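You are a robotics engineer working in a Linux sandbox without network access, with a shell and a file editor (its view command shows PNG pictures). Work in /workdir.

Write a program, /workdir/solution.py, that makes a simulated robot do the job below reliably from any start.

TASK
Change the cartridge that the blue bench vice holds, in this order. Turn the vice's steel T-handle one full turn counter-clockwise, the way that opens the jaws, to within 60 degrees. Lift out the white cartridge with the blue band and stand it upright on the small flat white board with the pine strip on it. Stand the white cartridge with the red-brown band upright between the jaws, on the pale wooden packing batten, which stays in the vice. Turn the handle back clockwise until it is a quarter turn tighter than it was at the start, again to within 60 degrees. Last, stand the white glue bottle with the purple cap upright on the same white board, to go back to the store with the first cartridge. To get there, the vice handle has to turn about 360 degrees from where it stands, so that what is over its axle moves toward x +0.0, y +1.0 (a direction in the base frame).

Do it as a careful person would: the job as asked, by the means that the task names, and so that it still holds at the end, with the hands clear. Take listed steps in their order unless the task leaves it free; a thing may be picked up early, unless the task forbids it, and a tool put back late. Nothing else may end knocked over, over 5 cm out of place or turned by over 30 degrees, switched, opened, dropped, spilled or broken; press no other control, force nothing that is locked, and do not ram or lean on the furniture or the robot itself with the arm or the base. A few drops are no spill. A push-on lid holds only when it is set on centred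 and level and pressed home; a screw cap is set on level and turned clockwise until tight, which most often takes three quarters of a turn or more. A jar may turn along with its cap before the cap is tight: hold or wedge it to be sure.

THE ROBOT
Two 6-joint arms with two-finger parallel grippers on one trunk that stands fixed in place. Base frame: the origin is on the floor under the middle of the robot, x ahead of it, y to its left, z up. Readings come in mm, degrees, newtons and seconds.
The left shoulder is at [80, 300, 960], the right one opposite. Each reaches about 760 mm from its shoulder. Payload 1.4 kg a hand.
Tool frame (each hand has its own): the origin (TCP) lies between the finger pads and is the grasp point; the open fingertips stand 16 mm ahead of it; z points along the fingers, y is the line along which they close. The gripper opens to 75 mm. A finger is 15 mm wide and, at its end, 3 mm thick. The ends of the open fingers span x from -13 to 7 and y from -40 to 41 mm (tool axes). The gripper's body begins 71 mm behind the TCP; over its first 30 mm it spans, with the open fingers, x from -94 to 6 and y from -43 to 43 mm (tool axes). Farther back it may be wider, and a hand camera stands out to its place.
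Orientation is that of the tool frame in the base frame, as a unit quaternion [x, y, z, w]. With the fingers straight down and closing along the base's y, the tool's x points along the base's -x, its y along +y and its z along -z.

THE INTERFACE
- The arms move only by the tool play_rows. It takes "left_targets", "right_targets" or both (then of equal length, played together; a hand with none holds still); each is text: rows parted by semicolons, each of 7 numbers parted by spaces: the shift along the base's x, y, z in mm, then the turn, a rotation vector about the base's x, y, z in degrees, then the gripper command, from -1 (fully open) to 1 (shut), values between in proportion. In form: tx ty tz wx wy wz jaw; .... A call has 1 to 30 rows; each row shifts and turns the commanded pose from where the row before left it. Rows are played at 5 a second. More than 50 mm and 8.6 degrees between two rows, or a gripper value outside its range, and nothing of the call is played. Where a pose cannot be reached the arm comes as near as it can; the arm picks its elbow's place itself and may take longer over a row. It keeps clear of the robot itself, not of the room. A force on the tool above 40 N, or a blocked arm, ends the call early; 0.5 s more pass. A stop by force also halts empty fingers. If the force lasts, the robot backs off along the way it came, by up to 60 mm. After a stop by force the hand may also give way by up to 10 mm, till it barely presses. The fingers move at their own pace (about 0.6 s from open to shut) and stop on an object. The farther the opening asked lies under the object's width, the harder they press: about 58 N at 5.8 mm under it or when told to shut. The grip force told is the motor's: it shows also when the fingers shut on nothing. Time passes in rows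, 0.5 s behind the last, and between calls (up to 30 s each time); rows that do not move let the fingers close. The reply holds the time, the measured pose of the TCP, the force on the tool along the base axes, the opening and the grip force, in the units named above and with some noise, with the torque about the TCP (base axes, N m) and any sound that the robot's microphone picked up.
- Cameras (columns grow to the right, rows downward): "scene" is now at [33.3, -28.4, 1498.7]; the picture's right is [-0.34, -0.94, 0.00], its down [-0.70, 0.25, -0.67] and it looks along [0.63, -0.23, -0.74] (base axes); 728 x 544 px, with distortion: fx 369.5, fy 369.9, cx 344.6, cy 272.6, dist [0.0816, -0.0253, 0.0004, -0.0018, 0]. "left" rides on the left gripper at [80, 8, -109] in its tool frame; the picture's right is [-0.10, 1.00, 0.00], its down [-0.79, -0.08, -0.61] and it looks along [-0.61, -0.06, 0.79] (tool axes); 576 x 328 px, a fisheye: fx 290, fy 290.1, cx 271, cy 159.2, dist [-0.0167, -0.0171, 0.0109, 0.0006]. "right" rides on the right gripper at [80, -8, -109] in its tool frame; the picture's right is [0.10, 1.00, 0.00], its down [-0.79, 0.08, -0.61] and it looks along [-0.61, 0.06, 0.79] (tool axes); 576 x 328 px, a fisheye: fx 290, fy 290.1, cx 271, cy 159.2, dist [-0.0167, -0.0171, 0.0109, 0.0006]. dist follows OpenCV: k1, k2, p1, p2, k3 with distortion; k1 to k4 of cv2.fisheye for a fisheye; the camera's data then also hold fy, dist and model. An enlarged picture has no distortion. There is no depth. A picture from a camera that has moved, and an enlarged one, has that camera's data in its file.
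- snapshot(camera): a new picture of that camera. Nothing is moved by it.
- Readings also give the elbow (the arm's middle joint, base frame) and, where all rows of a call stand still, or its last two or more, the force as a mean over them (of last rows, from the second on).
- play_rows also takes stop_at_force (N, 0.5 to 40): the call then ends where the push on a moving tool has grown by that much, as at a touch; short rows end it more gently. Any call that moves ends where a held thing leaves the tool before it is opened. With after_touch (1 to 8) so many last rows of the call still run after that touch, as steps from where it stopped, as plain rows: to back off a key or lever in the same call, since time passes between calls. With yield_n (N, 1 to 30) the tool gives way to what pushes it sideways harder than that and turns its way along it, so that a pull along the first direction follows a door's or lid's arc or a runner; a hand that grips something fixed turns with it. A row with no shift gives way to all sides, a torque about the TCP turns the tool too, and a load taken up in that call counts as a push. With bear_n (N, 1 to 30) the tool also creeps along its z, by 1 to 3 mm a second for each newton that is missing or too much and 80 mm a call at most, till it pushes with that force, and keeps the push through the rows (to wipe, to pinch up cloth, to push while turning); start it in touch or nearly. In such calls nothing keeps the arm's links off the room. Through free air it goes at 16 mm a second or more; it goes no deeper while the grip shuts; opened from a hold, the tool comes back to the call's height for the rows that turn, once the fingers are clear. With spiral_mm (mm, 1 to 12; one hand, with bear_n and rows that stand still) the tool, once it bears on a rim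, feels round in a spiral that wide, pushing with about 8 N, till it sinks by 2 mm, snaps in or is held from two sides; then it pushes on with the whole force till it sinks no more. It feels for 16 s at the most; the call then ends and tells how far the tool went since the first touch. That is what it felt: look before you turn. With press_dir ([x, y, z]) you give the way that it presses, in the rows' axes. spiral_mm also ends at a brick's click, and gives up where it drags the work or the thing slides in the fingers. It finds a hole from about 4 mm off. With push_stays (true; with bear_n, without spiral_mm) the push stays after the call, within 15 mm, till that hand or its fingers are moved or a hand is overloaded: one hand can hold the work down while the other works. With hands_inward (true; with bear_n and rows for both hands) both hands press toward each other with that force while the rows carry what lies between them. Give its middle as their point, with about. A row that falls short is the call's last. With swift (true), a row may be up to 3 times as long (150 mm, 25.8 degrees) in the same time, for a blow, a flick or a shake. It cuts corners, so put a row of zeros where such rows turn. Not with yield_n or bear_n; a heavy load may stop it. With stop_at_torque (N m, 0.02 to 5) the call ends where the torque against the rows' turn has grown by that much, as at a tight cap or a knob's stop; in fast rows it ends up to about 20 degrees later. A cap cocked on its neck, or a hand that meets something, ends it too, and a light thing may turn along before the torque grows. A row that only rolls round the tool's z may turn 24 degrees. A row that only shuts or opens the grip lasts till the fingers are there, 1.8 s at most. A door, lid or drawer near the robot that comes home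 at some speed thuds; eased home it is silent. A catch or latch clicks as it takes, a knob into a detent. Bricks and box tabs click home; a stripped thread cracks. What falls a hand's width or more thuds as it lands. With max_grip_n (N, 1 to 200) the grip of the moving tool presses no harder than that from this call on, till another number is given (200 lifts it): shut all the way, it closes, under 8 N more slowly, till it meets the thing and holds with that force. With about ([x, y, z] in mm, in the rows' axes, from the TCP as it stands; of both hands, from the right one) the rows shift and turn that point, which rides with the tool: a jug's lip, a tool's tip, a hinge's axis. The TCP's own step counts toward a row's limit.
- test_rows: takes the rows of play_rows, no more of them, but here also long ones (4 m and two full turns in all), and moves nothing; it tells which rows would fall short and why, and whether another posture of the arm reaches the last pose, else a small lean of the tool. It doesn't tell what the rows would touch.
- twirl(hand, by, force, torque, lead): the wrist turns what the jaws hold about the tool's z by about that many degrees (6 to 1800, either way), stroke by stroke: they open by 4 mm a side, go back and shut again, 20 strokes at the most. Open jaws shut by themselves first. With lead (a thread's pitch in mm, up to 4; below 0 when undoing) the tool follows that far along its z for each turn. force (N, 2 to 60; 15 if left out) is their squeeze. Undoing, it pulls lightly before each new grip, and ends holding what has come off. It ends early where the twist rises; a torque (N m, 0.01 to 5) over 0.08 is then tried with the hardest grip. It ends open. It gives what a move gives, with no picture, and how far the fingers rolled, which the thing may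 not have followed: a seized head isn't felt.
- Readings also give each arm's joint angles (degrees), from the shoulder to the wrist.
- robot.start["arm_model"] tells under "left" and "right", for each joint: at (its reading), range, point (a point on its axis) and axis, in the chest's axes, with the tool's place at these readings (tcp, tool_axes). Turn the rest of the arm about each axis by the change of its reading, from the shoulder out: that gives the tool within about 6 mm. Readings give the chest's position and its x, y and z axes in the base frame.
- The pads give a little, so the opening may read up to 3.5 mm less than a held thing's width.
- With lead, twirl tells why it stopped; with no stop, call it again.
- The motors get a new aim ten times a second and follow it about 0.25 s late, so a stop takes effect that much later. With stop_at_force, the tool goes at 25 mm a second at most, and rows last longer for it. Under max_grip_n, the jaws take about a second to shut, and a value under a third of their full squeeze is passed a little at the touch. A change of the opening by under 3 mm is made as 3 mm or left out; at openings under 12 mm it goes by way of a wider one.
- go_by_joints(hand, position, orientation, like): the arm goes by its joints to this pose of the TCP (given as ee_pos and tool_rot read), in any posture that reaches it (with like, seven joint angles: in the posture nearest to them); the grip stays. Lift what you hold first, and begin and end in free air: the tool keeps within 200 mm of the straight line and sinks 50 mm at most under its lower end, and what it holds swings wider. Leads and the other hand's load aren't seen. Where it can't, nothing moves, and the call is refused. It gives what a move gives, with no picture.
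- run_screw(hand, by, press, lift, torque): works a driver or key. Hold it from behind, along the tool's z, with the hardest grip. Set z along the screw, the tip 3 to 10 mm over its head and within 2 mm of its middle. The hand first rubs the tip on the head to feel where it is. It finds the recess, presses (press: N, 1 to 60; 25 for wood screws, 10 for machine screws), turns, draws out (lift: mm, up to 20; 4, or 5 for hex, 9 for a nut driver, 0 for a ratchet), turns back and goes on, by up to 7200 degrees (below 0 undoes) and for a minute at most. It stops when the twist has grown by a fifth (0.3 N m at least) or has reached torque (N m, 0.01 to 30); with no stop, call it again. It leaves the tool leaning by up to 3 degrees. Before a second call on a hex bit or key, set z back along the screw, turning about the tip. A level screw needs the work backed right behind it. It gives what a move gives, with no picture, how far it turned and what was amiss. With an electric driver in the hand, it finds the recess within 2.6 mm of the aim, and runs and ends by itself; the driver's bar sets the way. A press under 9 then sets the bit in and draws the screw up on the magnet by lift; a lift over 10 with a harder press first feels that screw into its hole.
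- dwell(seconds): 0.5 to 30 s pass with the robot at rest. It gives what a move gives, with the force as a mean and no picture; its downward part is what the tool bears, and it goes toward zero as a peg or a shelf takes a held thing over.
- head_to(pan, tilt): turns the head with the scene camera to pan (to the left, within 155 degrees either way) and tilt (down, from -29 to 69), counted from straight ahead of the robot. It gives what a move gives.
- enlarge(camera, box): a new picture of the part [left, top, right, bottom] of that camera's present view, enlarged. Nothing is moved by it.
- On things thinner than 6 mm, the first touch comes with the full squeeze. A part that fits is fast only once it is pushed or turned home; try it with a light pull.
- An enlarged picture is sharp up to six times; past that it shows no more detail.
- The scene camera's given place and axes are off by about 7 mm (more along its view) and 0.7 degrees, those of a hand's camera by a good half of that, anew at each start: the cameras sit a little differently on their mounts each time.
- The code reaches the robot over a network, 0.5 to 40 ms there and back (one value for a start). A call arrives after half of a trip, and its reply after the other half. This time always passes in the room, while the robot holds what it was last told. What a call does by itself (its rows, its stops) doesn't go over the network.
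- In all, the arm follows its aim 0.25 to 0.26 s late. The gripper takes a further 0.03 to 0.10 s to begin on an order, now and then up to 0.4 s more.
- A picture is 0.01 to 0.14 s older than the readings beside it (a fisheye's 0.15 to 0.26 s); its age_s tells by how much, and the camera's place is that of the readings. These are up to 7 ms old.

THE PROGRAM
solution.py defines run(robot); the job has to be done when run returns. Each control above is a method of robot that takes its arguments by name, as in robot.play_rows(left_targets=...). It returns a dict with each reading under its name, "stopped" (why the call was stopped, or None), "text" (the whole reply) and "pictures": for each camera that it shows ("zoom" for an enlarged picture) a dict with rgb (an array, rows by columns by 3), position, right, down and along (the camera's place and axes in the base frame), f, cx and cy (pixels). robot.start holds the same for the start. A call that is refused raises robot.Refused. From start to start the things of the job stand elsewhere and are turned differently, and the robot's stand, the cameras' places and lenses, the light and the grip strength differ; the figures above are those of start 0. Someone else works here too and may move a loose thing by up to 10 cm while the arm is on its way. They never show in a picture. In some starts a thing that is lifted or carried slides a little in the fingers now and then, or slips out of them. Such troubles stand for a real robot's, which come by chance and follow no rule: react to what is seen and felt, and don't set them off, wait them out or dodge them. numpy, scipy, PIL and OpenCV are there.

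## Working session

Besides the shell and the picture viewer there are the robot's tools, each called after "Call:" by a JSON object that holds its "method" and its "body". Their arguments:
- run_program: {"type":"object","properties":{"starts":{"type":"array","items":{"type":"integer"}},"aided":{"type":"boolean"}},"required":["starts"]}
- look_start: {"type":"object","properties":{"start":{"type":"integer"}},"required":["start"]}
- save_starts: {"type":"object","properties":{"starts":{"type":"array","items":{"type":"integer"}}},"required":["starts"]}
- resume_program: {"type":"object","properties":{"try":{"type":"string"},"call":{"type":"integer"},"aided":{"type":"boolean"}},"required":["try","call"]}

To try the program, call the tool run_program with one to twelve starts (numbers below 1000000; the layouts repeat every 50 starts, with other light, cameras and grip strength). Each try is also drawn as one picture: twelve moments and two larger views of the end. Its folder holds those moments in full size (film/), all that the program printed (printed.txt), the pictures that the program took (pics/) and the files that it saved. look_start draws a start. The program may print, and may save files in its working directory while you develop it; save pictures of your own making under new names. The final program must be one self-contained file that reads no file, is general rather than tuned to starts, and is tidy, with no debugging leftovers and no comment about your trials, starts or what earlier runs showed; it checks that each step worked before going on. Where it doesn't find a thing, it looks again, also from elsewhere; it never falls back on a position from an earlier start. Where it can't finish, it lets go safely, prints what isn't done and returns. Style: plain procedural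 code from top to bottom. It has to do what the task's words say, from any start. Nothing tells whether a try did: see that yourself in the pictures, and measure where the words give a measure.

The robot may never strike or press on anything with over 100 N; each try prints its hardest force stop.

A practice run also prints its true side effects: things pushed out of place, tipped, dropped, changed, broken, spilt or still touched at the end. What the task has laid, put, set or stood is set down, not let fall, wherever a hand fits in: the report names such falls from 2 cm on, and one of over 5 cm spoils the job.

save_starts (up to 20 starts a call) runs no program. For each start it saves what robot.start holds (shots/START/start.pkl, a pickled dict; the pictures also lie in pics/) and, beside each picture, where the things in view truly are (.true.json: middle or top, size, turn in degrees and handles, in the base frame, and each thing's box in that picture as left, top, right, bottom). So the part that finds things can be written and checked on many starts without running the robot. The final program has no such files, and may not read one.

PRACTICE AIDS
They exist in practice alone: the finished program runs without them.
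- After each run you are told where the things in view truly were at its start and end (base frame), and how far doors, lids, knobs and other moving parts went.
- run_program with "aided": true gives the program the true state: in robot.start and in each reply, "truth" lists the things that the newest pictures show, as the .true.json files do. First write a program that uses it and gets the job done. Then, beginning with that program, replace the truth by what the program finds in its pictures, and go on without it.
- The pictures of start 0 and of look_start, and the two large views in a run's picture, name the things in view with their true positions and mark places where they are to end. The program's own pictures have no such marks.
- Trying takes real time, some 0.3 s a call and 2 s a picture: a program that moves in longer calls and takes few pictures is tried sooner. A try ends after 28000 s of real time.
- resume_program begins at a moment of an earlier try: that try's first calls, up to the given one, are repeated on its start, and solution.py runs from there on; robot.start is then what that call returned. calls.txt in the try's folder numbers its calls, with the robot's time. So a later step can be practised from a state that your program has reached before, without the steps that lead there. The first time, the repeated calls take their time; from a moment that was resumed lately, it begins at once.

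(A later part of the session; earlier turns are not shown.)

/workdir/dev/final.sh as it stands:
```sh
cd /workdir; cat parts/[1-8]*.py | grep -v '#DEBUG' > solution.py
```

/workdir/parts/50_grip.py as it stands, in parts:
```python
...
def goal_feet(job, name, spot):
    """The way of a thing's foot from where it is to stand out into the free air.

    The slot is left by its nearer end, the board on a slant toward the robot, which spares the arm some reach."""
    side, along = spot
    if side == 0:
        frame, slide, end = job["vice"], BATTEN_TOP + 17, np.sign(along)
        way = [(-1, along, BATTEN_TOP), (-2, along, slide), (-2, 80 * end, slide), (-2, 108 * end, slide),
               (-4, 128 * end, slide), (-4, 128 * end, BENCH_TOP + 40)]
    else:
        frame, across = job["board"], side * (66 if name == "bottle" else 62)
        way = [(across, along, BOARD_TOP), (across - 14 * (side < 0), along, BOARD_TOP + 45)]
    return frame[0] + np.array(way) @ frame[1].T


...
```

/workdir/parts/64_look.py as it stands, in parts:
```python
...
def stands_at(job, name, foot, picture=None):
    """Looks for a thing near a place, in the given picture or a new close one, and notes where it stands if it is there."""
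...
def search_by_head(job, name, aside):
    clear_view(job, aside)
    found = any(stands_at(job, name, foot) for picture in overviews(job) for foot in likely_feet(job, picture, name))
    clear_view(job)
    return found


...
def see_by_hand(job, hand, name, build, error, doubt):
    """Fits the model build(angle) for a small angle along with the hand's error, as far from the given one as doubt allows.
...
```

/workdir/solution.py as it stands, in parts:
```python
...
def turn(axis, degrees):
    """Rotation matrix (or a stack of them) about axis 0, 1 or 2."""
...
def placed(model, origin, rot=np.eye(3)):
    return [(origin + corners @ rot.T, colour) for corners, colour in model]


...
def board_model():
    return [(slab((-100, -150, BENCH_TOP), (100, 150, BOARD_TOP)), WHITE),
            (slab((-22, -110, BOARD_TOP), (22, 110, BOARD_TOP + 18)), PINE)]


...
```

```bash
cd /workdir; cat parts/70_handle.py parts/80_steps.py
```

```text
# ---------------------------------------------------------------- the handle
# The fingers pinch one knob from both sides of the bar's plane, so that it turns in them like a crank pin.

KNOB_PINCH = np.array([-7.0, 0.0, -4.0])
KNOB_OPENING, KNOB_BACK_OFF = 50.0, 65.0
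ANGLE_STEP, MOST_CRANK_FORCE = 5.0, 24.0
AXIAL_PUSHES = (0.0, 3.0, 6.0)  # N along the screw, to send the soft joints past the robot's own stand


def crank_joints(hand, frame, angles, rot, back_off=0.0):
    return solve_joints(hand, knob_at(frame, angles) - rot @ (KNOB_PINCH + back_off * UP), rot)


def crank_force(frame, angles, force, axial):
    return force * unit(knob_at(frame, angles + 1) - knob_at(frame, angles - 1)) + axial * frame[1][:, 0]


def sent_room(hand, q, force):
    """Room from the robot's own body and the joints' ends in the pose to which the arm is sent to exert a force."""
    led = q + joint_lead(hand, q, KNOB_PINCH, force)
    return np.minimum(clearance(hand, led, [], 22.0), 25 + 2.5 * joint_room(led))


def stroke_room(job, hand, rot, angles):
    """Least room that the hand has on a stroke from each of the knob angles to each later one."""
    offset, force = job["handle error"][hand][:3], np.sign(angles[1] - angles[0]) * (job["crank force"] + 3)
    vice = (job["vice"][0] + offset, job["vice"][1])
    hub, screw = vice[0] + vice[1] @ HUB, vice[1][:, 0]
    blockers = obstacles(job, hand, ("handle",), offset) + [("rod", hub - 4 * screw, hub + 4 * screw, 17.0),
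                                                            ("rod", hub, hub + 100 * screw, 8.0),
                                                            ("rod", hub, knob_at(vice, angles + 180)[:, None], 10.0)]
    q, away = crank_joints(hand, vice, angles, rot), crank_joints(hand, vice, angles, rot, KNOB_BACK_OFF)
    sent = np.max([sent_room(hand, q, crank_force(vice, angles, force, axial)) for axial in AXIAL_PUSHES], 0)
    turning = np.min([clearance(hand, q, blockers, 22.0), 2.5 * joint_room(q), sent + 4], 0)
    leaving = np.min([clearance(hand, q, blockers, KNOB_OPENING) + 4, clearance(hand, away, blockers, KNOB_OPENING),
                      4 * joint_room(away) + 6], 0)
    later = np.triu(np.ones((len(angles), len(angles)), bool))
    return np.minimum(np.minimum.accumulate(np.where(later, turning, np.inf), 1), np.minimum.outer(leaving, leaving))


def plan_stroke(job, remaining, shunned):
    """Hand, lean, orientation, start and end angle of the first of the roomiest strokes that make up the remaining turn.

    Shunned are hands and leans that have just failed."""
    sign, half_turn = np.sign(remaining), int(180 / ANGLE_STEP)
    count = max(int(round(abs(remaining) / ANGLE_STEP)), 1)
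    first = sign * (sign * job["handle"] % ANGLE_STEP - 180)
    angles = first + sign * np.arange(0, 360, ANGLE_STEP)
    phase = int(round(sign * (job["handle"] - first) / ANGLE_STEP))
    stances = [(hand, lean, aim(heading(job["vice"][1][:, 0]) + facing, 90.0 + lean))
               for hand in SIDE for facing in (-90, 90) for lean in range(-72, 73, 8)]
    stances = [stance for stance in stances if joint_room(crank_joints(stance[0], job["vice"], angles, stance[2])).max() > 4]
    rooms = np.array([stroke_room(job, hand, rot, angles) for hand, _, rot in stances]).reshape(-1, len(angles), len(angles))
    costs = np.where(rooms > -2, 60 + 0.6 * np.maximum(28 - rooms, 0) ** 2, np.inf)
    costs += np.reshape([0.4 * abs(lean) + 100 * ((hand, lean) in shunned) for hand, lean, _ in stances], (-1, 1, 1))
    cheapest = costs.min(0, initial=np.inf)
    to_go, best = np.zeros(count + 1), None
    for done in range(count - 1, -1, -1):
        to_go[done], best = min((cheapest[a, b] + to_go[done + b - a], (a, b))
                                for a in range((phase + done) % half_turn, len(angles), half_turn)
                                for b in range(a + 1, min(len(angles), a + count - done + 1)))
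    if np.isinf(to_go[0]):
        raise Trouble("no hand can follow the handle round")
    return *stances[costs[:, best[0], best[1]].argmin()], angles[best[0]], angles[best[1]]


def crank(job, hand, start, end):
    """Carries the pinched knob round from one angle toward another, with as much force as that takes."""
    sign = np.sign(end - start)
    tcp, rot = pose(job, hand)
    frame = (job["vice"][0] + tcp + rot @ KNOB_PINCH - knob_at(job["vice"], start), job["vice"][1])

    def send(begin, goal, force):
        leg = crank_joints(hand, frame, np.linspace(begin, goal, 8), rot)
        forces = [crank_force(frame, goal, sign * force, axial) for axial in AXIAL_PUSHES]
        roomy = max(forces, key=lambda pushed: min(sent_room(hand, leg[-1], pushed)[0], 18))
        return follow(job, hand, [leg], (14.0, 3.0), roomy)

    job["push"][hand] = (KNOB_PINCH, np.zeros(3))
    sent, now, force, enough, stalls, stopped = start, start, 0.8 * job["crank force"], [], 0, None
    while sign * (end - now) > 4 and stalls < 2 and not stopped:
        goal = now + sign * min(24.0 if enough else 12.0, abs(end - now))
        stopped = send(sent, goal, force)
        if opening(job, hand) < 8:
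            stopped = "the knob has slipped out"
            break
        tcp, held = pose(job, hand)
        arm = (tcp + held @ KNOB_PINCH - frame[0]) @ frame[1] - HUB
        reached = goal + wrap(np.degrees(np.arctan2(arm[1], arm[2])) - goal)
        most = min(np.median(enough) + 14, MOST_CRANK_FORCE) if enough else MOST_CRANK_FORCE
        if sign * (reached - now) > 8:
            enough.append(force)
        stalls = stalls + 1 if sign * (reached - now) < 3 and force >= most else 0
        lead = joint_lead(hand, joints(job, hand), KNOB_PINCH, crank_force(frame, goal, 1.0, 0.0))
        mm_per_newton = 1000 * np.radians(lead) @ (lead * JOINT_SPRING)
        force = np.clip(force + 0.8 * sign * np.radians(goal - reached) * KNOB_RADIUS / mm_per_newton, 0, most)
        job["handle"] += reached - now
        sent, now = goal, reached
        note('   crank',round(goal),round(reached,1),'f',round(force,1),'r',round(np.hypot(arm[1],arm[2]),1),'u',round(arm[0],1),job["push"][hand][1]@frame[1][:,0]) #DEBUG
    if stopped:
        job["push"][hand] = (KNOB_PINCH, np.zeros(3))
    else:
        send(sent, now, 0.0)
    job["crank force"] = np.median(enough) if enough else job["crank force"]
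    return not stopped and not stalls


def pinch_pose(job, angle, rot, error, back_off):
    """The pose by a hand's readings in which it pinches a knob, or stands back from that."""
    knob = knob_at(job["vice"], angle) - SCREW_LEAD * job["handle"] / 360 * job["vice"][1][:, 0]
    rot = spin(error[3:]) @ rot
    return knob + error[:3] - rot @ (KNOB_PINCH + back_off * UP), rot


def stroke(job, hand, rot, start, end):
    """Pinches the knob at one angle and cranks it to another; tells whether that went smoothly."""
    error, thought, smooth = job["handle error"][hand], job["handle"], False
    job["jaw"][hand], job["offset"][hand] = KNOB_OPENING, error[:3]
    ready = pinch_pose(job, start, rot, error, KNOB_BACK_OFF)
    if joint_room(solve_joints(hand, *ready)) < 0:
        ready = pinch_pose(job, start, rot, error * [1, 1, 1, 0, 0, 0], KNOB_BACK_OFF)
    travel(job, hand, solve_joints(hand, *ready), obstacles(job, hand, offset=error[:3]))
    settle_at(job, hand, *ready, 5.0)
    seen = see_by_hand(job, hand, "vice", lambda angle: placed(vice_model(thought + angle), *job["vice"]), error, 1.0)
    if seen is None:
        return False
    error, correction = seen[0], np.clip(seen[1], -8, 8)
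    job["handle error"][hand], job["offset"][hand] = error, error[:3]
    job["handle"], start = thought + correction, start + correction
    move_to(job, hand, *pinch_pose(job, start, rot, error, 0.7 * KNOB_BACK_OFF))
    if not move_to(job, hand, *pinch_pose(job, start, rot, error, 0.0)):
        settle_at(job, hand, *pinch_pose(job, start, rot, error, 0.0), 3.0)
        if 14 < set_jaws(job, hand, 0.0) < 24:
            note('  pinched', opening(job, hand), joints(job, hand)) #DEBUG
            smooth = crank(job, hand, start, end + correction * (abs(end - start) < 15))
        set_jaws(job, hand, KNOB_OPENING)
    tcp, rot = pose(job, hand)
    move_to(job, hand, tcp - KNOB_BACK_OFF * rot[:, 2], rot, force=np.zeros(3))
    return smooth


def turn_handle(job, by):
    """Turns the handle till it is seen at an angle from its start, counted the way that opens the jaws."""
    target, busy, shunned = job["handle at first"] + by, None, []
    for _ in range(40):
        before = job["handle"]
        there = abs(target - before) < (20 if len(shunned) < 2 else 45)
        if there and busy is None:
            return
        if len(shunned) > 4:
            break
        if not there:
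            hand, lean, rot, start, end = plan_stroke(job, target - before, shunned)
            if busy not in (None, hand):
                park(job, busy)
            busy = hand
            note('stroke', hand, lean, start, end, before) #DEBUG
            if stroke(job, hand, rot, start, end):
                shunned = []
                continue
        park(job, busy)
        busy = None
        see_handle(job)
        if not there:
            shunned = shunned + [(hand, lean)] if abs(job["handle"] - before) < 15 else []
    raise Trouble("the handle doesn't get to its angle")


# ---------------------------------------------------------------- moving a thing

def held_foot(job, hand, hold):
    tcp, rot = pose(job, hand)
    return tcp + rot @ hold[0]


def grip(job, hand, name):
    """Shuts the fingers on a standing thing, anew while that turns it straighter between them."""
    width = set_jaws(job, hand, 0.0)
    for _ in range(4):
        if not holds(job, hand, name) or width < LOOSE[name]["widths"][0] + 1.5:
            break
        set_jaws(job, hand, min(width + 12, FULL_OPENING))
        before, width = width, set_jaws(job, hand, 0.0)
        note('  again', before, width) #DEBUG
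        if width > before - 0.5:
            break
    return holds(job, hand, name)


def take(job, name, option, leeway):
    """Grips a standing thing, led by the hand's camera; returns the hold, or None if that fails.

    A thing that shows farther from its place than the leeway may have been moved, and is left for a new look."""
    hand, foot, size, model = option["hand"], job["foot"][name], LOOSE[name], thing_model(name)
    tcp, rot = holding_pose(planned_hold(name, option["pitch"]), foot, option["yaw"])
    out, error = way_out(option["yaw"], option["slope"]), np.zeros(6)
    ready = tcp + out + 20 * UP * (joint_room(solve_joints(hand, tcp + out + 20 * UP, rot)) > 0)
    job["jaw"][hand] = FULL_OPENING
    travel(job, hand, solve_joints(hand, ready, rot), obstacles(job, hand))
    settle_at(job, hand, ready, rot, 6.0)
    for doubt, share in ((1.0, 0.7), (0.4, 0.0)):
        seen = see_by_hand(job, hand, name, lambda angle: placed(model, foot, turn(2, job["bottle yaw"] + angle)),
                           error, doubt)
        if seen is None or np.linalg.norm(seen[0][:2]) > leeway:
            break
        error = seen[0]
        job["offset"][hand] = error[:3]
        goal = tcp + error[:3] + share * out, spin(error[3:] * [1, 1, 0]) @ rot
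        if move_to(job, hand, *goal):
            break
        settle_at(job, hand, *goal, 3.0)
    else:
        if grip(job, hand, name):
            note('  gripped', opening(job, hand), joints(job, hand), option["yaw"], job["bottle yaw"]) #DEBUG
            now, held = pose(job, hand)
            pinch = held.T @ (foot + error[:3] + size["grip"] * UP - now) * [1, 0, 1]
            return pinch - size["grip"] * held.T @ UP, turn(2, -option["yaw"]) @ held
        set_jaws(job, hand, FULL_OPENING)
    move_to(job, hand, tcp + error[:3] + out, rot)
    return None


def bring(job, hand, hold, foot, yaw, within=3.0):
    """Takes a held thing straight to a place; tells whether it got there."""
    tcp, rot = holding_pose(hold, foot, yaw)
    move_to(job, hand, tcp, rot, SLOW)
    settle_at(job, hand, tcp, rot, within)
    note('   off', held_foot(job, hand, hold) - foot) #DEBUG
    return np.linalg.norm(held_foot(job, hand, hold) - foot) < 12


def lift(job, hand, name, hold, foot, yaw):
    """Takes over the weight of the gripped thing and raises its foot to a place; tells whether it got there."""
    job["push"][hand] = (hold[0] + LOOSE[name]["middle"] * hold[1].T @ UP, job["push"][hand][1])
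    leg = straight(hand, pose(job, hand), holding_pose(hold, foot, yaw))
    follow(job, hand, [np.array([leg[0]] * 6), leg], (14.0, 2.0), LOOSE[name]["weight"] * UP)
    settle_at(job, hand, *holding_pose(hold, foot, yaw), 7.0)
    note('   lifted', held_foot(job, hand, hold) - foot) #DEBUG
    return np.linalg.norm(held_foot(job, hand, hold) - foot) < 15


def lower_until_standing(job, hand, weight, most):
    """Lets the weight of the held thing down on what lies under it, at most so far down; tells whether it came to stand."""
    (point, force), lowest = job["push"][hand], pose(job, hand)[0][2] - most
    for _ in range(7):
        q, height = joints(job, hand), pose(job, hand)[0][2]
        if height < lowest:
            break
        step = -0.6 * weight * UP
        free_fall = height - link_frames(hand, q + joint_lead(hand, q, point, step))[3][0][2]
        force = force + step
        follow(job, hand, [np.array([q] * 6)], (4.0, 1.0), force)
        note('   lower', free_fall, height - pose(job, hand)[0][2], force[2]) #DEBUG
        if force[2] < 0 and height - pose(job, hand)[0][2] < 0.2 * free_fall:
            return True
    return False


def set_down(job, hand, name, hold, feet, yaw, sight):
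    """Takes a held thing from feet[-1] down to feet[0]; tells whether it stands there, or else backs out with it.

    The height at which it touches sets the hand's offset right, along the line of sight if the thing was seen."""
    offset, number = job["offset"][hand], len(feet) - 1
    while number > 0 and bring(job, hand, hold, feet[number] + offset, yaw):
        number -= 1
    for tolerance in (6.0, 9.0, 12.0) if number == 0 else ():
        bring(job, hand, hold, feet[0] + offset + 4 * UP, yaw)
        standing = lower_until_standing(job, hand, LOOSE[name]["weight"], 30.0)
        miss = held_foot(job, hand, hold) - feet[0] - offset
        note('   stands off', miss) #DEBUG
        if standing and np.linalg.norm(miss) < tolerance:
            job["offset"][hand] = offset
            return True
        trusted = standing and (sight is not None or abs(offset[2] + miss[2] - job["offset"][hand][2]) < 13)
        offset = offset + trusted * miss[2] * (UP if sight is None or feet[0][2] < BENCH_TOP else sight)
        lift(job, hand, name, hold, feet[1] + offset, yaw)
        if not trusted:
            break
    for foot in feet[number + 1:]:
        bring(job, hand, hold, foot + offset, yaw)
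    return False


def held_yaw(job, hand, hold):
    return heading((pose(job, hand)[1] @ hold[1].T)[:, 0])


def let_go(job, hand, name, hold, slope):
    """Opens the fingers and draws them back from a thing."""
    yaw = held_yaw(job, hand, hold)
    job["foot"][name] = held_foot(job, hand, hold) - job["offset"][hand]
    job["foot"][name][2] = level_under(job, job["foot"][name])
    job["push"][hand] = (np.zeros(3), np.zeros(3))
    set_jaws(job, hand, FULL_OPENING)
    move_to(job, hand, pose(job, hand)[0] + way_out(yaw, slope), turn(2, yaw) @ hold[1])


def plan_carry(job, hand, name, hold, start, places):
    """Feet, yaw, slope and route for the first of the places to which the held thing can be taken, or None."""
    offset = job["offset"][hand]
    for feet in places:
        merit, yaw, slope = put_stance(job, hand, name, hold, feet, offset)
        if np.isfinite(merit):
            legs = carry_route(hand, name, hold, start + np.append(offset, 0), np.append(feet[-1] + offset, yaw),
                               obstacles(job, hand, (name,), offset))
            if legs is not None:
                return feet, yaw, slope, legs
    return None


def carry(job, name, option, hold):
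    """Takes the gripped thing to its goal and lets go of it there; if it won't stand there, where it came from."""
    hand, pitch, slope, feet = option["hand"], option["pitch"], option["slope"], lift_feet(job["foot"].pop(name))
    home, standing = goal_feet(job, name, SLOT_SPOTS[0]) if name == "blue" else feet, True
    spots = sorted({option["spot"], *GOALS[name]}, key=lambda spot: np.abs(np.subtract(spot, option["spot"])) @ [100, 1])
    spots.sort(key=lambda spot: -min(put_stance(job, hand, name, hold, goal_feet(job, name, spot),
                                                job["offset"][hand])[0], 12))
    start, job["load"] = np.append(feet[-1], option["yaw"]), name
    try:
        for attempt in range(6):
            places = [goal_feet(job, name, spot) for spot in spots if attempt < 4] + [home] * (not standing)
            plan = plan_carry(job, hand, name, hold, start, places)
            if plan is None:
                break
            standing = False
            if not lift(job, hand, name, hold, start[:3] + job["offset"][hand], start[3]):
                continue
            feet, yaw, slope, legs = plan
            note(' carry', name, feet[0], yaw, slope, len(legs)) #DEBUG
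            if not follow(job, hand, legs, CALM) and bring(job, hand, hold, feet[-1] + job["offset"][hand], yaw, 5.0):
                hold = see_sag(job, hand, hold, pitch) if name == "bottle" else see_slide(job, hand, name, hold, pitch)
                note('hover', name, hand, hold, held_foot(job, hand, hold)) #DEBUG
                sight = see_held(job, hand, name, held_foot(job, hand, hold), yaw)
                if feet[0][2] < BOARD_TOP or not board_has_moved(job):
                    standing = set_down(job, hand, name, hold, feet, yaw, sight)
                    if standing:
                        break
                    spots = spots[1:] + spots[:1]
            start = np.append(held_foot(job, hand, hold) - job["offset"][hand], held_yaw(job, hand, hold))
            start[2] = max(start[2], feet[-1][2])
    except Slipped:
        print(f"The {TITLE[name]} has slipped out of the fingers.")
        standing = opening(job, hand) < 8
    job["load"] = None
    if not standing:
        lower_until_standing(job, hand, LOOSE[name]["weight"], 100.0)
    let_go(job, hand, name, hold, slope)


def in_place(job, name):
    """Whether a thing was last seen standing where the job wants it."""
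    frame, reach = (job["vice"], (12, 65)) if name == "red" else (job["board"], (88, 138))
    return name in job["foot"] and lies_within(frame, job["foot"][name], reach)


def move_thing(job, name):
    """Moves a thing till it is seen standing at its goal."""
    failed = []
    for _ in range(6):
        survey(job)
        if name not in job["foot"]:
            raise Trouble(f"the {TITLE[name]} isn't seen standing anywhere")
        if in_place(job, name):
            return
        option = best_option(job, name, failed[1:])[1]
        if option is None:
            raise Trouble(f"no hand can take the {TITLE[name]} to its place")
        note(name, option) #DEBUG
        hold = take(job, name, option, 50.0 if failed else 20.0)
        failed.append((option["hand"], option["pitch"]))
        if hold is not None:
            carry(job, name, option, hold)
        park(job, option["hand"])
    raise Trouble(f"the {TITLE[name]} doesn't get to its place")


# ---------------------------------------------------------------- the job

def check_places(job, names):
    """Looks at the things once more, and takes back to the board what doesn't stand on it any longer."""
    if not in_place(job, "red"):
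        raise Trouble(f"the {TITLE['red']} isn't seen between the jaws")
    for name in names:
        if not in_place(job, name):
            move_thing(job, name)


def withdraw(job, hand):
    """Lets a hand set down and let go of what it holds, and takes it out of the way where there is a clear way."""
    job["load"] = None
    try:
        if job["jaw"][hand] == 0 and opening(job, hand) > 8:
            if opening(job, hand) > 30:
                lower_until_standing(job, hand, CARTRIDGE["weight"], 100.0)
            job["push"][hand] = (np.zeros(3), np.zeros(3))
            set_jaws(job, hand, FULL_OPENING)
            tcp, rot = pose(job, hand)
            move_to(job, hand, tcp - KNOB_BACK_OFF * rot[:, 2], rot)
        if "board" in job:
            park(job, hand)
    except (Trouble, job["robot"].Refused) as trouble:
        print(f"The {hand} arm stays where it is, as {trouble}.")


STEPS = [("opening the vice by a full turn", turn_handle, 360.0),
         ("standing the blue-band cartridge on the board", move_thing, "blue"),
         ("standing the red-band cartridge between the jaws", move_thing, "red"),
         ("closing the vice a quarter turn tighter than it was", turn_handle, -90.0),
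         ("standing the glue bottle on the board", move_thing, "bottle"),
         ("making sure that all still stands in its place", check_places, ("blue", "bottle"))]


def run(robot):
    job = {"robot": robot, "reading": robot.start, "foot": {}, "parked": {}, "load": None,
           "bottle yaw": 0.0, "crank force": 7.0, "middle": turn(2, robot.start["head pan, tilt"][0]) @ [550.0, 0.0, 900.0],
           "jaw": {hand: FULL_OPENING for hand in SIDE}, "push": {hand: (np.zeros(3), np.zeros(3)) for hand in SIDE},
           "offset": {hand: np.zeros(3) for hand in SIDE}, "handle error": {hand: np.zeros(6) for hand in SIDE}}
    job["mount"] = {"scene": np.zeros(3), **{hand: see_mount(job, hand) for hand in SIDE}}
    left_to_do = list(STEPS)
    try:
        for hand in SIDE:
            rise_clear(job, hand)
        clear_view(job)
        find_vice(job)
        survey(job)
        see_handle(job)
        while left_to_do:
            _, step, argument = left_to_do[0]
            step(job, argument)
            left_to_do.pop(0)
    except (Trouble, robot.Refused) as trouble:
        print(f"Stopped, as {trouble}. Not done: {', '.join(title for title, _, _ in left_to_do)}.")
        for hand in SIDE:
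            withdraw(job, hand)
```

```bash
cd /workdir; sed -i 's/side \* (66 if name == "bottle" else 62)/side * (64 if name == "bottle" else 62)/' parts/50_grip.py; sh dev/final.sh; grep -n "note(\|DEBUG\|pickle\|open(" solution.py; awk 'length>125{print FILENAME": "FNR": "length}' solution.py; wc -l solution.py; python3 -m pyflakes solution.py 2>/dev/null; python3 - <<'E'
import ast,re
s=open('solution.py').read()
t=ast.parse(s)
names=[]
for n in t.body:
    if isinstance(n,(ast.FunctionDef,ast.ClassDef)): names.append(n.name)
    elif isinstance(n,ast.Assign):
        for x in ast.walk(n):
            if isinstance(x,ast.Name) and isinstance(x.ctx,ast.Store): names.append(x.id)
print([n for n in names if len(re.findall(r'\b'+n+r'\b',s))<2])
E
cat dev/sum.sh
```

```text
solution.py: 442: 127
solution.py: 448: 126
solution.py: 874: 127
solution.py: 997: 126
1590 solution.py
['run']
for d in "$@"; do echo "== $d $(cat $d/printed.txt)"; cut -c1-170 $d/notes.txt | grep -E "again|gripped|held|slide|stands off|lifted|SOUND|STOP|False$|^[0-9]+ (blue|red|bottle)" | grep -v "hand .* vice" | sed "s/np.float64//g; s/'//g; s/\(\.[0-9]\)[0-9]\{4,\}/\1/g; s/  */ /g"; done
```

```bash
cd /workdir; for n in 442 448 874 997; do sed -n ${n}p solution.py; done
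```

```text
    """Points that the head camera should see: on the vice and the bench by it or, till that is found, all round the middle."""
        feet = np.array([turn(2, pan) @ job["middle"] * [reach, reach, 0] for pan in range(-30, 31, 5) for reach in (1, 1.3)])
    seen = "board" in job and see_by_hand(job, hand, "board", lambda _: placed(board_model(), *job["board"]), np.zeros(6), 1.0)
    if last is not None and stands_at(job, name, last) or search_by_head(job, name, False) or search_by_head(job, name, True):
```

```bash
cd /workdir; python3 - <<'E'
import re
def sub(f,a,b):
    s=open(f).read(); assert s.count(a)==1,(f,a); open(f,'w').write(s.replace(a,b))
sub('parts/40_world.py','''    """Points that the head camera should see: on the vice and the bench by it or, till that is found, all round the middle."""''',
'''    """Points that the head camera should see: the vice and the bench by it or, till that is found, a wide fan."""''')
sub('parts/40_world.py','''        feet = np.array([turn(2, pan) @ job["middle"] * [reach, reach, 0] for pan in range(-30, 31, 5) for reach in (1, 1.3)])''',
'''        feet = np.array([turn(2, pan) @ job["middle"] * [reach, reach, 0]
                         for pan in range(-30, 31, 5) for reach in (1, 1.3)])''')
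sub('parts/64_look.py','''    seen = "board" in job and see_by_hand(job, hand, "board", lambda _: placed(board_model(), *job["board"]), np.zeros(6), 1.0)''',
'''    seen = "board" in job and see_by_hand(job, hand, "board", lambda _: placed(board_model(), *job["board"]),
                                          np.zeros(6), 1.0)''')
sub('parts/64_look.py','''    if last is not None and stands_at(job, name, last) or search_by_head(job, name, False) or search_by_head(job, name, True):''',
'''    if last is not None and stands_at(job, name, last) or any(search_by_head(job, name, aside) for aside in (False, True)):''')
E
sh dev/final.sh; awk 'length>125{print FILENAME": "FNR": "length}' solution.py; python3 -c "import ast;ast.parse(open('solution.py').read());import solution"; rm -rf __pycache__; cp solution.py dev/final_v2.py; md5sum solution.py
```

```text
6a99078edcece2714214b7acd0c9dd67  solution.py
```

Call:
{"method": "run_program", "body": {"starts": [40,41,42,43,44,45,46,47,48,49], "aided": false}}

```text
start 40: the program ran to its end; ended at 409 s after 227 calls; force stops 0; side effects: adhesive tipped; adhesive on the floor; adhesive was dropped, not set down; picture: runs/033_start40/film.png
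truly, at the start (base frame, mm): vice handle middle [538.0, -183.0, 777.0], turned to 720.0 degrees (shut 0.0, open 4900.0); silicone cartridge middle [637.0, -55.0, 940.0], turned 45.0 degrees; cleated board middle [725.0, 151.0, 868.0], turned 135.0 degrees; adhesive cartridge middle [440.0, 259.0, 977.0], turned 42.0 degrees; pale batten middle [652.0, -70.0, 808.0], turned 45.0 degrees; glue bottle middle [575.0, 293.0, 947.0], turned 30.0 degrees; vice jaw middle [623.0, -98.0, 813.0], slid to 6.0 (shut -2.0, open 55.0); pine cleat middle [725.0, 151.0, 886.0], turned 135.0 degrees
truly, at the end (base frame, mm): vice handle middle [536.0, -186.0, 777.0], turned to 366.1 degrees (shut 0.0, open 4900.0); silicone cartridge middle [681.0, 107.0, 995.0], turned 82.0 degrees; cleated board middle [725.0, 151.0, 868.0], turned 135.0 degrees; adhesive cartridge middle [324.0, 340.0, 24.0], turned -108.0 degrees; pale batten middle [652.0, -70.0, 808.0], turned 45.0 degrees; glue bottle middle [575.0, 293.0, 947.0], turned 30.0 degrees
truly, parts that move: vice handle turns from 0 (shut) to 4900 (open) degrees: 720 at the start, 366.1 to 720 on the way, 366.1 at the end; vice jaw slides from -2 (shut) to 55 (open) mm: 6 at the start, 2.1 to 6 on the way, 2.1 at the end; left cleat screw slides from -1 (shut) to 27 (open) mm: 26 at the start, 26 to 26 on the way, 26 at the end; right cleat screw slides from -1 (shut) to 27 (open) mm: 26 at the start, 26 to 26 on the way, 26 at the end; front right carcass screw slides from -1 (shut) to 23 (open) mm: 0 at the start, 0 to 0 on the way, 0 at the end; back right carcass screw slides from -1 (shut) to 23 (open) mm: 0 at the start, 0 to 0 on the way, 0 at the end
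Stopped, as the red-band cartridge isn't seen standing anywhere. Not done: standing the red-band cartridge between the jaws, closing the vice a quarter turn tighter than it was, standing the glue bottle on the board, making sure that all still stands in its place.

start 41: the program ran to its end; ended at 1268 s after 737 calls; force stops 2, the hardest at 40 N; side effects: none; picture: runs/033_start41/film.png
truly, at the start (base frame, mm): vice handle middle [574.0, -148.0, 777.0], turned to 720.0 degrees (shut 0.0, open 4900.0); silicone cartridge middle [672.0, -20.0, 940.0], turned 45.0 degrees; cleated board middle [737.0, 211.0, 868.0], turned 135.0 degrees; adhesive cartridge middle [493.0, 278.0, 977.0], turned -11.0 degrees; pale batten middle [687.0, -35.0, 808.0], turned 45.0 degrees; glue bottle middle [578.0, 337.0, 947.0], turned 50.0 degrees; vice jaw middle [659.0, -62.0, 813.0], slid to 6.0 (shut -2.0, open 55.0); pine cleat middle [737.0, 211.0, 886.0], turned 135.0 degrees
truly, at the end (base frame, mm): vice handle middle [574.0, -147.0, 777.0], turned to 804.0 degrees (shut 0.0, open 4900.0); silicone cartridge middle [686.0, 170.0, 994.0], turned 90.0 degrees; cleated board middle [737.0, 211.0, 868.0], turned 135.0 degrees; adhesive cartridge middle [663.0, -9.0, 940.0], turned -45.0 degrees; pale batten middle [705.0, -52.0, 808.0], turned 45.0 degrees; glue bottle middle [601.0, 245.0, 964.0], turned -31.0 degrees
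truly, parts that move: vice handle turns from 0 (shut) to 4900 (open) degrees: 720 at the start, 365.5 to 804 on the way, 804 at the end; vice jaw slides from -2 (shut) to 55 (open) mm: 6 at the start, 2.1 to 6.9 on the way, 6.9 at the end; left cleat screw slides from -1 (shut) to 27 (open) mm: 26 at the start, 26 to 26 on the way, 26 at the end; back right carcass screw slides from -1 (shut) to 23 (open) mm: 0 at the start, 0 to 0 on the way, 0 at the end; right cleat screw slides from -1 (shut) to 27 (open) mm: 26 at the start, 26 to 26 on the way, 26 at the end; front right carcass screw slides from -1 (shut) to 23 (open) mm: 0 at the start, 0 to 0 on the way, 0 at the end

start 42: the program ran to its end; ended at 560 s after 338 calls; force stops 0; side effects: none; picture: runs/033_start42/film.png
truly, at the start (base frame, mm): vice handle middle [201.0, -510.0, 777.0], turned to 720.0 degrees (shut 0.0, open 4900.0); silicone cartridge middle [362.0, -490.0, 940.0], turned 0.0 degrees; cleated board middle [570.0, -391.0, 868.0], turned 90.0 degrees; adhesive cartridge middle [462.0, -81.0, 977.0], turned 148.0 degrees; pale batten middle [361.0, -510.0, 808.0], turned 0.0 degrees; glue bottle middle [574.0, -164.0, 947.0], turned -28.0 degrees; vice jaw middle [322.0, -510.0, 813.0], slid to 6.0 (shut -2.0, open 55.0); worktop end piece middle [620.0, -641.0, 914.0], turned 0.0 degrees; pine cleat middle [570.0, -391.0, 886.0], turned 90.0 degrees
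truly, at the end (base frame, mm): vice handle middle [202.0, -510.0, 777.0], turned to 806.7 degrees (shut 0.0, open 4900.0); silicone cartridge middle [509.0, -446.0, 994.0], turned 15.0 degrees; cleated board middle [570.0, -391.0, 868.0], turned 90.0 degrees; adhesive cartridge middle [362.0, -495.0, 940.0], turned 90.0 degrees; pale batten middle [362.0, -510.0, 808.0], turned 0.0 degrees; glue bottle middle [495.0, -281.0, 964.0], turned 1.0 degrees
truly, parts that move: vice handle turns from 0 (shut) to 4900 (open) degrees: 720 at the start, 350.7 to 806.7 on the way, 806.7 at the end; vice jaw slides from -2 (shut) to 55 (open) mm: 6 at the start, 1.9 to 7 on the way, 7 at the end; left cleat screw slides from -1 (shut) to 27 (open) mm: 26 at the start, 26 to 26 on the way, 26 at the end; back right carcass screw slides from -1 (shut) to 23 (open) mm: 0 at the start, 0 to 0 on the way, 0 at the end; front right carcass screw slides from -1 (shut) to 23 (open) mm: 0 at the start, 0 to 0 on the way, 0 at the end; right cleat screw slides from -1 (shut) to 27 (open) mm: 26 at the start, 26 to 26 on the way, 26 at the end

start 43: the program ran to its end; ended at 440 s after 265 calls; force stops 0; side effects: none; picture: runs/033_start43/film.png
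truly, at the start (base frame, mm): vice handle middle [251.0, -510.0, 777.0], turned to 720.0 degrees (shut 0.0, open 4900.0); silicone cartridge middle [412.0, -490.0, 940.0], turned 0.0 degrees; cleated board middle [620.0, -360.0, 868.0], turned 90.0 degrees; adhesive cartridge middle [507.0, -40.0, 977.0], turned 92.0 degrees; pale batten middle [411.0, -510.0, 808.0], turned 0.0 degrees; glue bottle middle [493.0, -153.0, 947.0], turned 141.0 degrees; vice jaw middle [372.0, -510.0, 813.0], slid to 6.0 (shut -2.0, open 55.0)
truly, at the end (base frame, mm): vice handle middle [252.0, -510.0, 777.0], turned to 806.1 degrees (shut 0.0, open 4900.0); silicone cartridge middle [552.0, -412.0, 994.0], turned 14.0 degrees; cleated board middle [620.0, -360.0, 868.0], turned 90.0 degrees; adhesive cartridge middle [412.0, -492.0, 940.0], turned 60.0 degrees; pale batten middle [412.0, -510.0, 808.0], turned 0.0 degrees; glue bottle middle [554.0, -257.0, 965.0], turned -176.0 degrees
truly, parts that move: vice handle turns from 0 (shut) to 4900 (open) degrees: 720 at the start, 345.7 to 806.1 on the way, 806.1 at the end; vice jaw slides from -2 (shut) to 55 (open) mm: 6 at the start, 1.8 to 7 on the way, 7 at the end; right cleat screw slides from -1 (shut) to 27 (open) mm: 26 at the start, 26 to 26 on the way, 26 at the end; left cleat screw slides from -1 (shut) to 27 (open) mm: 26 at the start, 26 to 26 on the way, 26 at the end; back right carcass screw slides from -1 (shut) to 23 (open) mm: 0 at the start, 0 to 0 on the way, 0 at the end; front right carcass screw slides from -1 (shut) to 23 (open) mm: 0 at the start, 0 to 0 on the way, 0 at the end

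start 44: the program ran to its end; ended at 603 s after 352 calls; force stops 0; side effects: none; picture: runs/033_start44/film.png
truly, at the start (base frame, mm): vice handle middle [574.0, -218.0, 777.0], turned to 720.0 degrees (shut 0.0, open 4900.0); silicone cartridge middle [672.0, -91.0, 940.0], turned 45.0 degrees; cleated board middle [704.0, 173.0, 868.0], turned 135.0 degrees; adhesive cartridge middle [503.0, 272.0, 977.0], turned 141.0 degrees; pale batten middle [687.0, -105.0, 808.0], turned 45.0 degrees; glue bottle middle [570.0, 337.0, 947.0], turned -86.0 degrees; vice jaw middle [659.0, -133.0, 813.0], slid to 6.0 (shut -2.0, open 55.0); pine cleat middle [704.0, 173.0, 886.0], turned 135.0 degrees
truly, at the end (base frame, mm): vice handle middle [574.0, -218.0, 777.0], turned to 804.9 degrees (shut 0.0, open 4900.0); silicone cartridge middle [701.0, 90.0, 994.0], turned 72.0 degrees; cleated board middle [704.0, 173.0, 868.0], turned 135.0 degrees; adhesive cartridge middle [682.0, -100.0, 940.0], turned 105.0 degrees; pale batten middle [687.0, -105.0, 808.0], turned 45.0 degrees; glue bottle middle [622.0, 178.0, 964.0], turned 175.0 degrees
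truly, parts that move: vice handle turns from 0 (shut) to 4900 (open) degrees: 720 at the start, 359.2 to 804.9 on the way, 804.9 at the end; vice jaw slides from -2 (shut) to 55 (open) mm: 6 at the start, 2 to 6.9 on the way, 6.9 at the end; left cleat screw slides from -1 (shut) to 27 (open) mm: 26 at the start, 26 to 26 on the way, 26 at the end; right cleat screw slides from -1 (shut) to 27 (open) mm: 26 at the start, 26 to 26 on the way, 26 at the end; back right carcass screw slides from -1 (shut) to 23 (open) mm: 0 at the start, 0 to 0 on the way, 0 at the end; front right carcass screw slides from -1 (shut) to 23 (open) mm: 0 at the start, 0 to 0 on the way, 0 at the end

start 45: the program ran to its end; ended at 582 s after 322 calls; force stops 1, the hardest at 40 N; side effects: none; picture: runs/033_start45/film.png
truly, at the start (base frame, mm): vice handle middle [538.0, -183.0, 777.0], turned to 720.0 degrees (shut 0.0, open 4900.0); silicone cartridge middle [637.0, -55.0, 940.0], turned 45.0 degrees; cleated board middle [691.0, 186.0, 868.0], turned 135.0 degrees; adhesive cartridge middle [424.0, 278.0, 977.0], turned -23.0 degrees; pale batten middle [652.0, -70.0, 808.0], turned 45.0 degrees; glue bottle middle [494.0, 355.0, 947.0], turned 140.0 degrees; vice jaw middle [623.0, -98.0, 813.0], slid to 6.0 (shut -2.0, open 55.0); pine cleat middle [691.0, 186.0, 886.0], turned 135.0 degrees
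truly, at the end (base frame, mm): vice handle middle [539.0, -182.0, 777.0], turned to 806.2 degrees (shut 0.0, open 4900.0); silicone cartridge middle [686.0, 105.0, 994.0], turned 74.0 degrees; cleated board middle [691.0, 186.0, 868.0], turned 135.0 degrees; adhesive cartridge middle [644.0, -62.0, 940.0], turned -45.0 degrees; pale batten middle [652.0, -70.0, 808.0], turned 45.0 degrees; glue bottle middle [604.0, 177.0, 964.0], turned 147.0 degrees
truly, parts that move: vice handle turns from 0 (shut) to 4900 (open) degrees: 720 at the start, 357.6 to 806.2 on the way, 806.2 at the end; vice jaw slides from -2 (shut) to 55 (open) mm: 6 at the start, 2 to 7 on the way, 7 at the end; right cleat screw slides from -1 (shut) to 27 (open) mm: 26 at the start, 26 to 26 on the way, 26 at the end; front right carcass screw slides from -1 (shut) to 23 (open) mm: 0 at the start, 0 to 0 on the way, 0 at the end; back right carcass screw slides from -1 (shut) to 23 (open) mm: 0 at the start, 0 to 0 on the way, 0 at the end; left cleat screw slides from -1 (shut) to 27 (open) mm: 26 at the start, 26 to 26 on the way, 26 at the end

start 46: the program ran to its end; ended at 596 s after 334 calls; force stops 0; side effects: wood glue tipped; wood glue on the floor; picture: runs/033_start46/film.png
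truly, at the start (base frame, mm): vice handle middle [351.0, -210.0, 777.0], turned to 720.0 degrees (shut 0.0, open 4900.0); silicone cartridge middle [512.0, -190.0, 940.0], turned 0.0 degrees; cleated board middle [720.0, -106.0, 868.0], turned 90.0 degrees; adhesive cartridge middle [612.0, 202.0, 977.0], turned 87.0 degrees; pale batten middle [511.0, -210.0, 808.0], turned 0.0 degrees; glue bottle middle [588.0, 123.0, 947.0], turned -71.0 degrees; vice jaw middle [472.0, -210.0, 813.0], slid to 6.0 (shut -2.0, open 55.0); pine cleat middle [720.0, -106.0, 886.0], turned 90.0 degrees; worktop end piece middle [770.0, -356.0, 914.0], turned 0.0 degrees
truly, at the end (base frame, mm): vice handle middle [352.0, -210.0, 777.0], turned to 804.7 degrees (shut 0.0, open 4900.0); silicone cartridge middle [648.0, -159.0, 994.0], turned -3.0 degrees; cleated board middle [720.0, -106.0, 868.0], turned 90.0 degrees; adhesive cartridge middle [512.0, -195.0, 940.0], turned 120.0 degrees; pale batten middle [512.0, -210.0, 808.0], turned 0.0 degrees; glue bottle middle [255.0, 22.0, 60.0], turned 103.0 degrees
truly, parts that move: vice handle turns from 0 (shut) to 4900 (open) degrees: 720 at the start, 353 to 804.7 on the way, 804.7 at the end; vice jaw slides from -2 (shut) to 55 (open) mm: 6 at the start, 1.9 to 6.9 on the way, 6.9 at the end; left cleat screw slides from -1 (shut) to 27 (open) mm: 26 at the start, 26 to 26 on the way, 26 at the end; right cleat screw slides from -1 (shut) to 27 (open) mm: 26 at the start, 26 to 26 on the way, 26 at the end; front right carcass screw slides from -1 (shut) to 23 (open) mm: 0 at the start, 0 to 0 on the way, 0 at the end; back right carcass screw slides from -1 (shut) to 23 (open) mm: 0 at the start, 0 to 0 on the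 way, 0 at the end
The blue-band cartridge has slipped out of the fingers.
The glue bottle has slipped out of the fingers.
Stopped, as the glue bottle isn't seen standing anywhere. Not done: standing the glue bottle on the board, making sure that all still stands in its place.

start 47: the program ran to its end; ended at 501 s after 296 calls; force stops 0; side effects: none; picture: runs/033_start47/film.png
truly, at the start (base frame, mm): vice handle middle [201.0, -560.0, 777.0], turned to 720.0 degrees (shut 0.0, open 4900.0); silicone cartridge middle [362.0, -540.0, 940.0], turned 0.0 degrees; cleated board middle [570.0, -429.0, 868.0], turned 90.0 degrees; adhesive cartridge middle [460.0, -89.0, 977.0], turned 133.0 degrees; pale batten middle [361.0, -560.0, 808.0], turned 0.0 degrees; glue bottle middle [526.0, -229.0, 947.0], turned 96.0 degrees; vice jaw middle [322.0, -560.0, 813.0], slid to 6.0 (shut -2.0, open 55.0); pine cleat middle [570.0, -429.0, 886.0], turned 90.0 degrees; worktop end piece middle [620.0, -679.0, 914.0], turned 0.0 degrees
truly, at the end (base frame, mm): vice handle middle [202.0, -560.0, 777.0], turned to 809.6 degrees (shut 0.0, open 4900.0); silicone cartridge middle [503.0, -427.0, 994.0], turned 23.0 degrees; cleated board middle [570.0, -429.0, 868.0], turned 90.0 degrees; adhesive cartridge middle [362.0, -554.0, 940.0], turned 60.0 degrees; pale batten middle [362.0, -560.0, 808.0], turned 0.0 degrees; glue bottle middle [500.0, -325.0, 964.0], turned 99.0 degrees
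truly, parts that move: vice handle turns from 0 (shut) to 4900 (open) degrees: 720 at the start, 358.1 to 809.6 on the way, 809.6 at the end; vice jaw slides from -2 (shut) to 55 (open) mm: 6 at the start, 2 to 7 on the way, 7 at the end; right cleat screw slides from -1 (shut) to 27 (open) mm: 26 at the start, 26 to 26 on the way, 26 at the end; left cleat screw slides from -1 (shut) to 27 (open) mm: 26 at the start, 26 to 26 on the way, 26 at the end; back right carcass screw slides from -1 (shut) to 23 (open) mm: 0 at the start, 0 to 0 on the way, 0 at the end; front right carcass screw slides from -1 (shut) to 23 (open) mm: 0 at the start, 0 to 0 on the way, 0 at the end

start 48: the program ran to its end; ended at 533 s after 311 calls; force stops 0; side effects: none; picture: runs/033_start48/film.png
truly, at the start (base frame, mm): vice handle middle [574.0, -218.0, 777.0], turned to 720.0 degrees (shut 0.0, open 4900.0); silicone cartridge middle [672.0, -91.0, 940.0], turned 45.0 degrees; cleated board middle [741.0, 136.0, 868.0], turned 135.0 degrees; adhesive cartridge middle [481.0, 249.0, 977.0], turned 58.0 degrees; pale batten middle [687.0, -105.0, 808.0], turned 45.0 degrees; glue bottle middle [554.0, 317.0, 947.0], turned 152.0 degrees; vice jaw middle [659.0, -133.0, 813.0], slid to 6.0 (shut -2.0, open 55.0)
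truly, at the end (base frame, mm): vice handle middle [574.0, -218.0, 777.0], turned to 803.5 degrees (shut 0.0, open 4900.0); silicone cartridge middle [697.0, 93.0, 994.0], turned 71.0 degrees; cleated board middle [741.0, 136.0, 868.0], turned 135.0 degrees; adhesive cartridge middle [683.0, -100.0, 940.0], turned 15.0 degrees; pale batten middle [687.0, -105.0, 808.0], turned 45.0 degrees; glue bottle middle [623.0, 162.0, 964.0], turned 130.0 degrees
truly, parts that move: vice handle turns from 0 (shut) to 4900 (open) degrees: 720 at the start, 363.4 to 803.5 on the way, 803.5 at the end; vice jaw slides from -2 (shut) to 55 (open) mm: 6 at the start, 2 to 6.9 on the way, 6.9 at the end; left cleat screw slides from -1 (shut) to 27 (open) mm: 26 at the start, 26 to 26 on the way, 26 at the end; right cleat screw slides from -1 (shut) to 27 (open) mm: 26 at the start, 26 to 26 on the way, 26 at the end; front right carcass screw slides from -1 (shut) to 23 (open) mm: 0 at the start, 0 to 0 on the way, 0 at the end; back right carcass screw slides from -1 (shut) to 23 (open) mm: 0 at the start, 0 to 0 on the way, 0 at the end

start 49: the program ran to its end; ended at 571 s after 347 calls; force stops 0; side effects: none; picture: runs/033_start49/film.png
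truly, at the start (base frame, mm): vice handle middle [201.0, -510.0, 777.0], turned to 720.0 degrees (shut 0.0, open 4900.0); silicone cartridge middle [362.0, -490.0, 940.0], turned 0.0 degrees; cleated board middle [536.0, -450.0, 868.0], turned 90.0 degrees; adhesive cartridge middle [419.0, -79.0, 977.0], turned 5.0 degrees; pale batten middle [361.0, -510.0, 808.0], turned 0.0 degrees; glue bottle middle [535.0, -181.0, 947.0], turned 74.0 degrees; vice jaw middle [322.0, -510.0, 813.0], slid to 6.0 (shut -2.0, open 55.0); pine cleat middle [536.0, -450.0, 886.0], turned 90.0 degrees; worktop end piece middle [586.0, -700.0, 914.0], turned 0.0 degrees
truly, at the end (base frame, mm): vice handle middle [202.0, -510.0, 777.0], turned to 807.8 degrees (shut 0.0, open 4900.0); silicone cartridge middle [477.0, -448.0, 994.0], turned 15.0 degrees; cleated board middle [536.0, -450.0, 868.0], turned 90.0 degrees; adhesive cartridge middle [362.0, -508.0, 940.0], turned -60.0 degrees; pale batten middle [362.0, -510.0, 808.0], turned 0.0 degrees; glue bottle middle [466.0, -343.0, 964.0], turned -69.0 degrees
truly, parts that move: vice handle turns from 0 (shut) to 4900 (open) degrees: 720 at the start, 361 to 807.8 on the way, 807.8 at the end; vice jaw slides from -2 (shut) to 55 (open) mm: 6 at the start, 2 to 7 on the way, 7 at the end; left cleat screw slides from -1 (shut) to 27 (open) mm: 26 at the start, 26 to 26 on the way, 26 at the end; back right carcass screw slides from -1 (shut) to 23 (open) mm: 0 at the start, 0 to 0 on the way, 0 at the end; front right carcass screw slides from -1 (shut) to 23 (open) mm: 0 at the start, 0 to 0 on the way, 0 at the end; right cleat screw slides from -1 (shut) to 27 (open) mm: 26 at the start, 26 to 26 on the way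, 26 at the end
```

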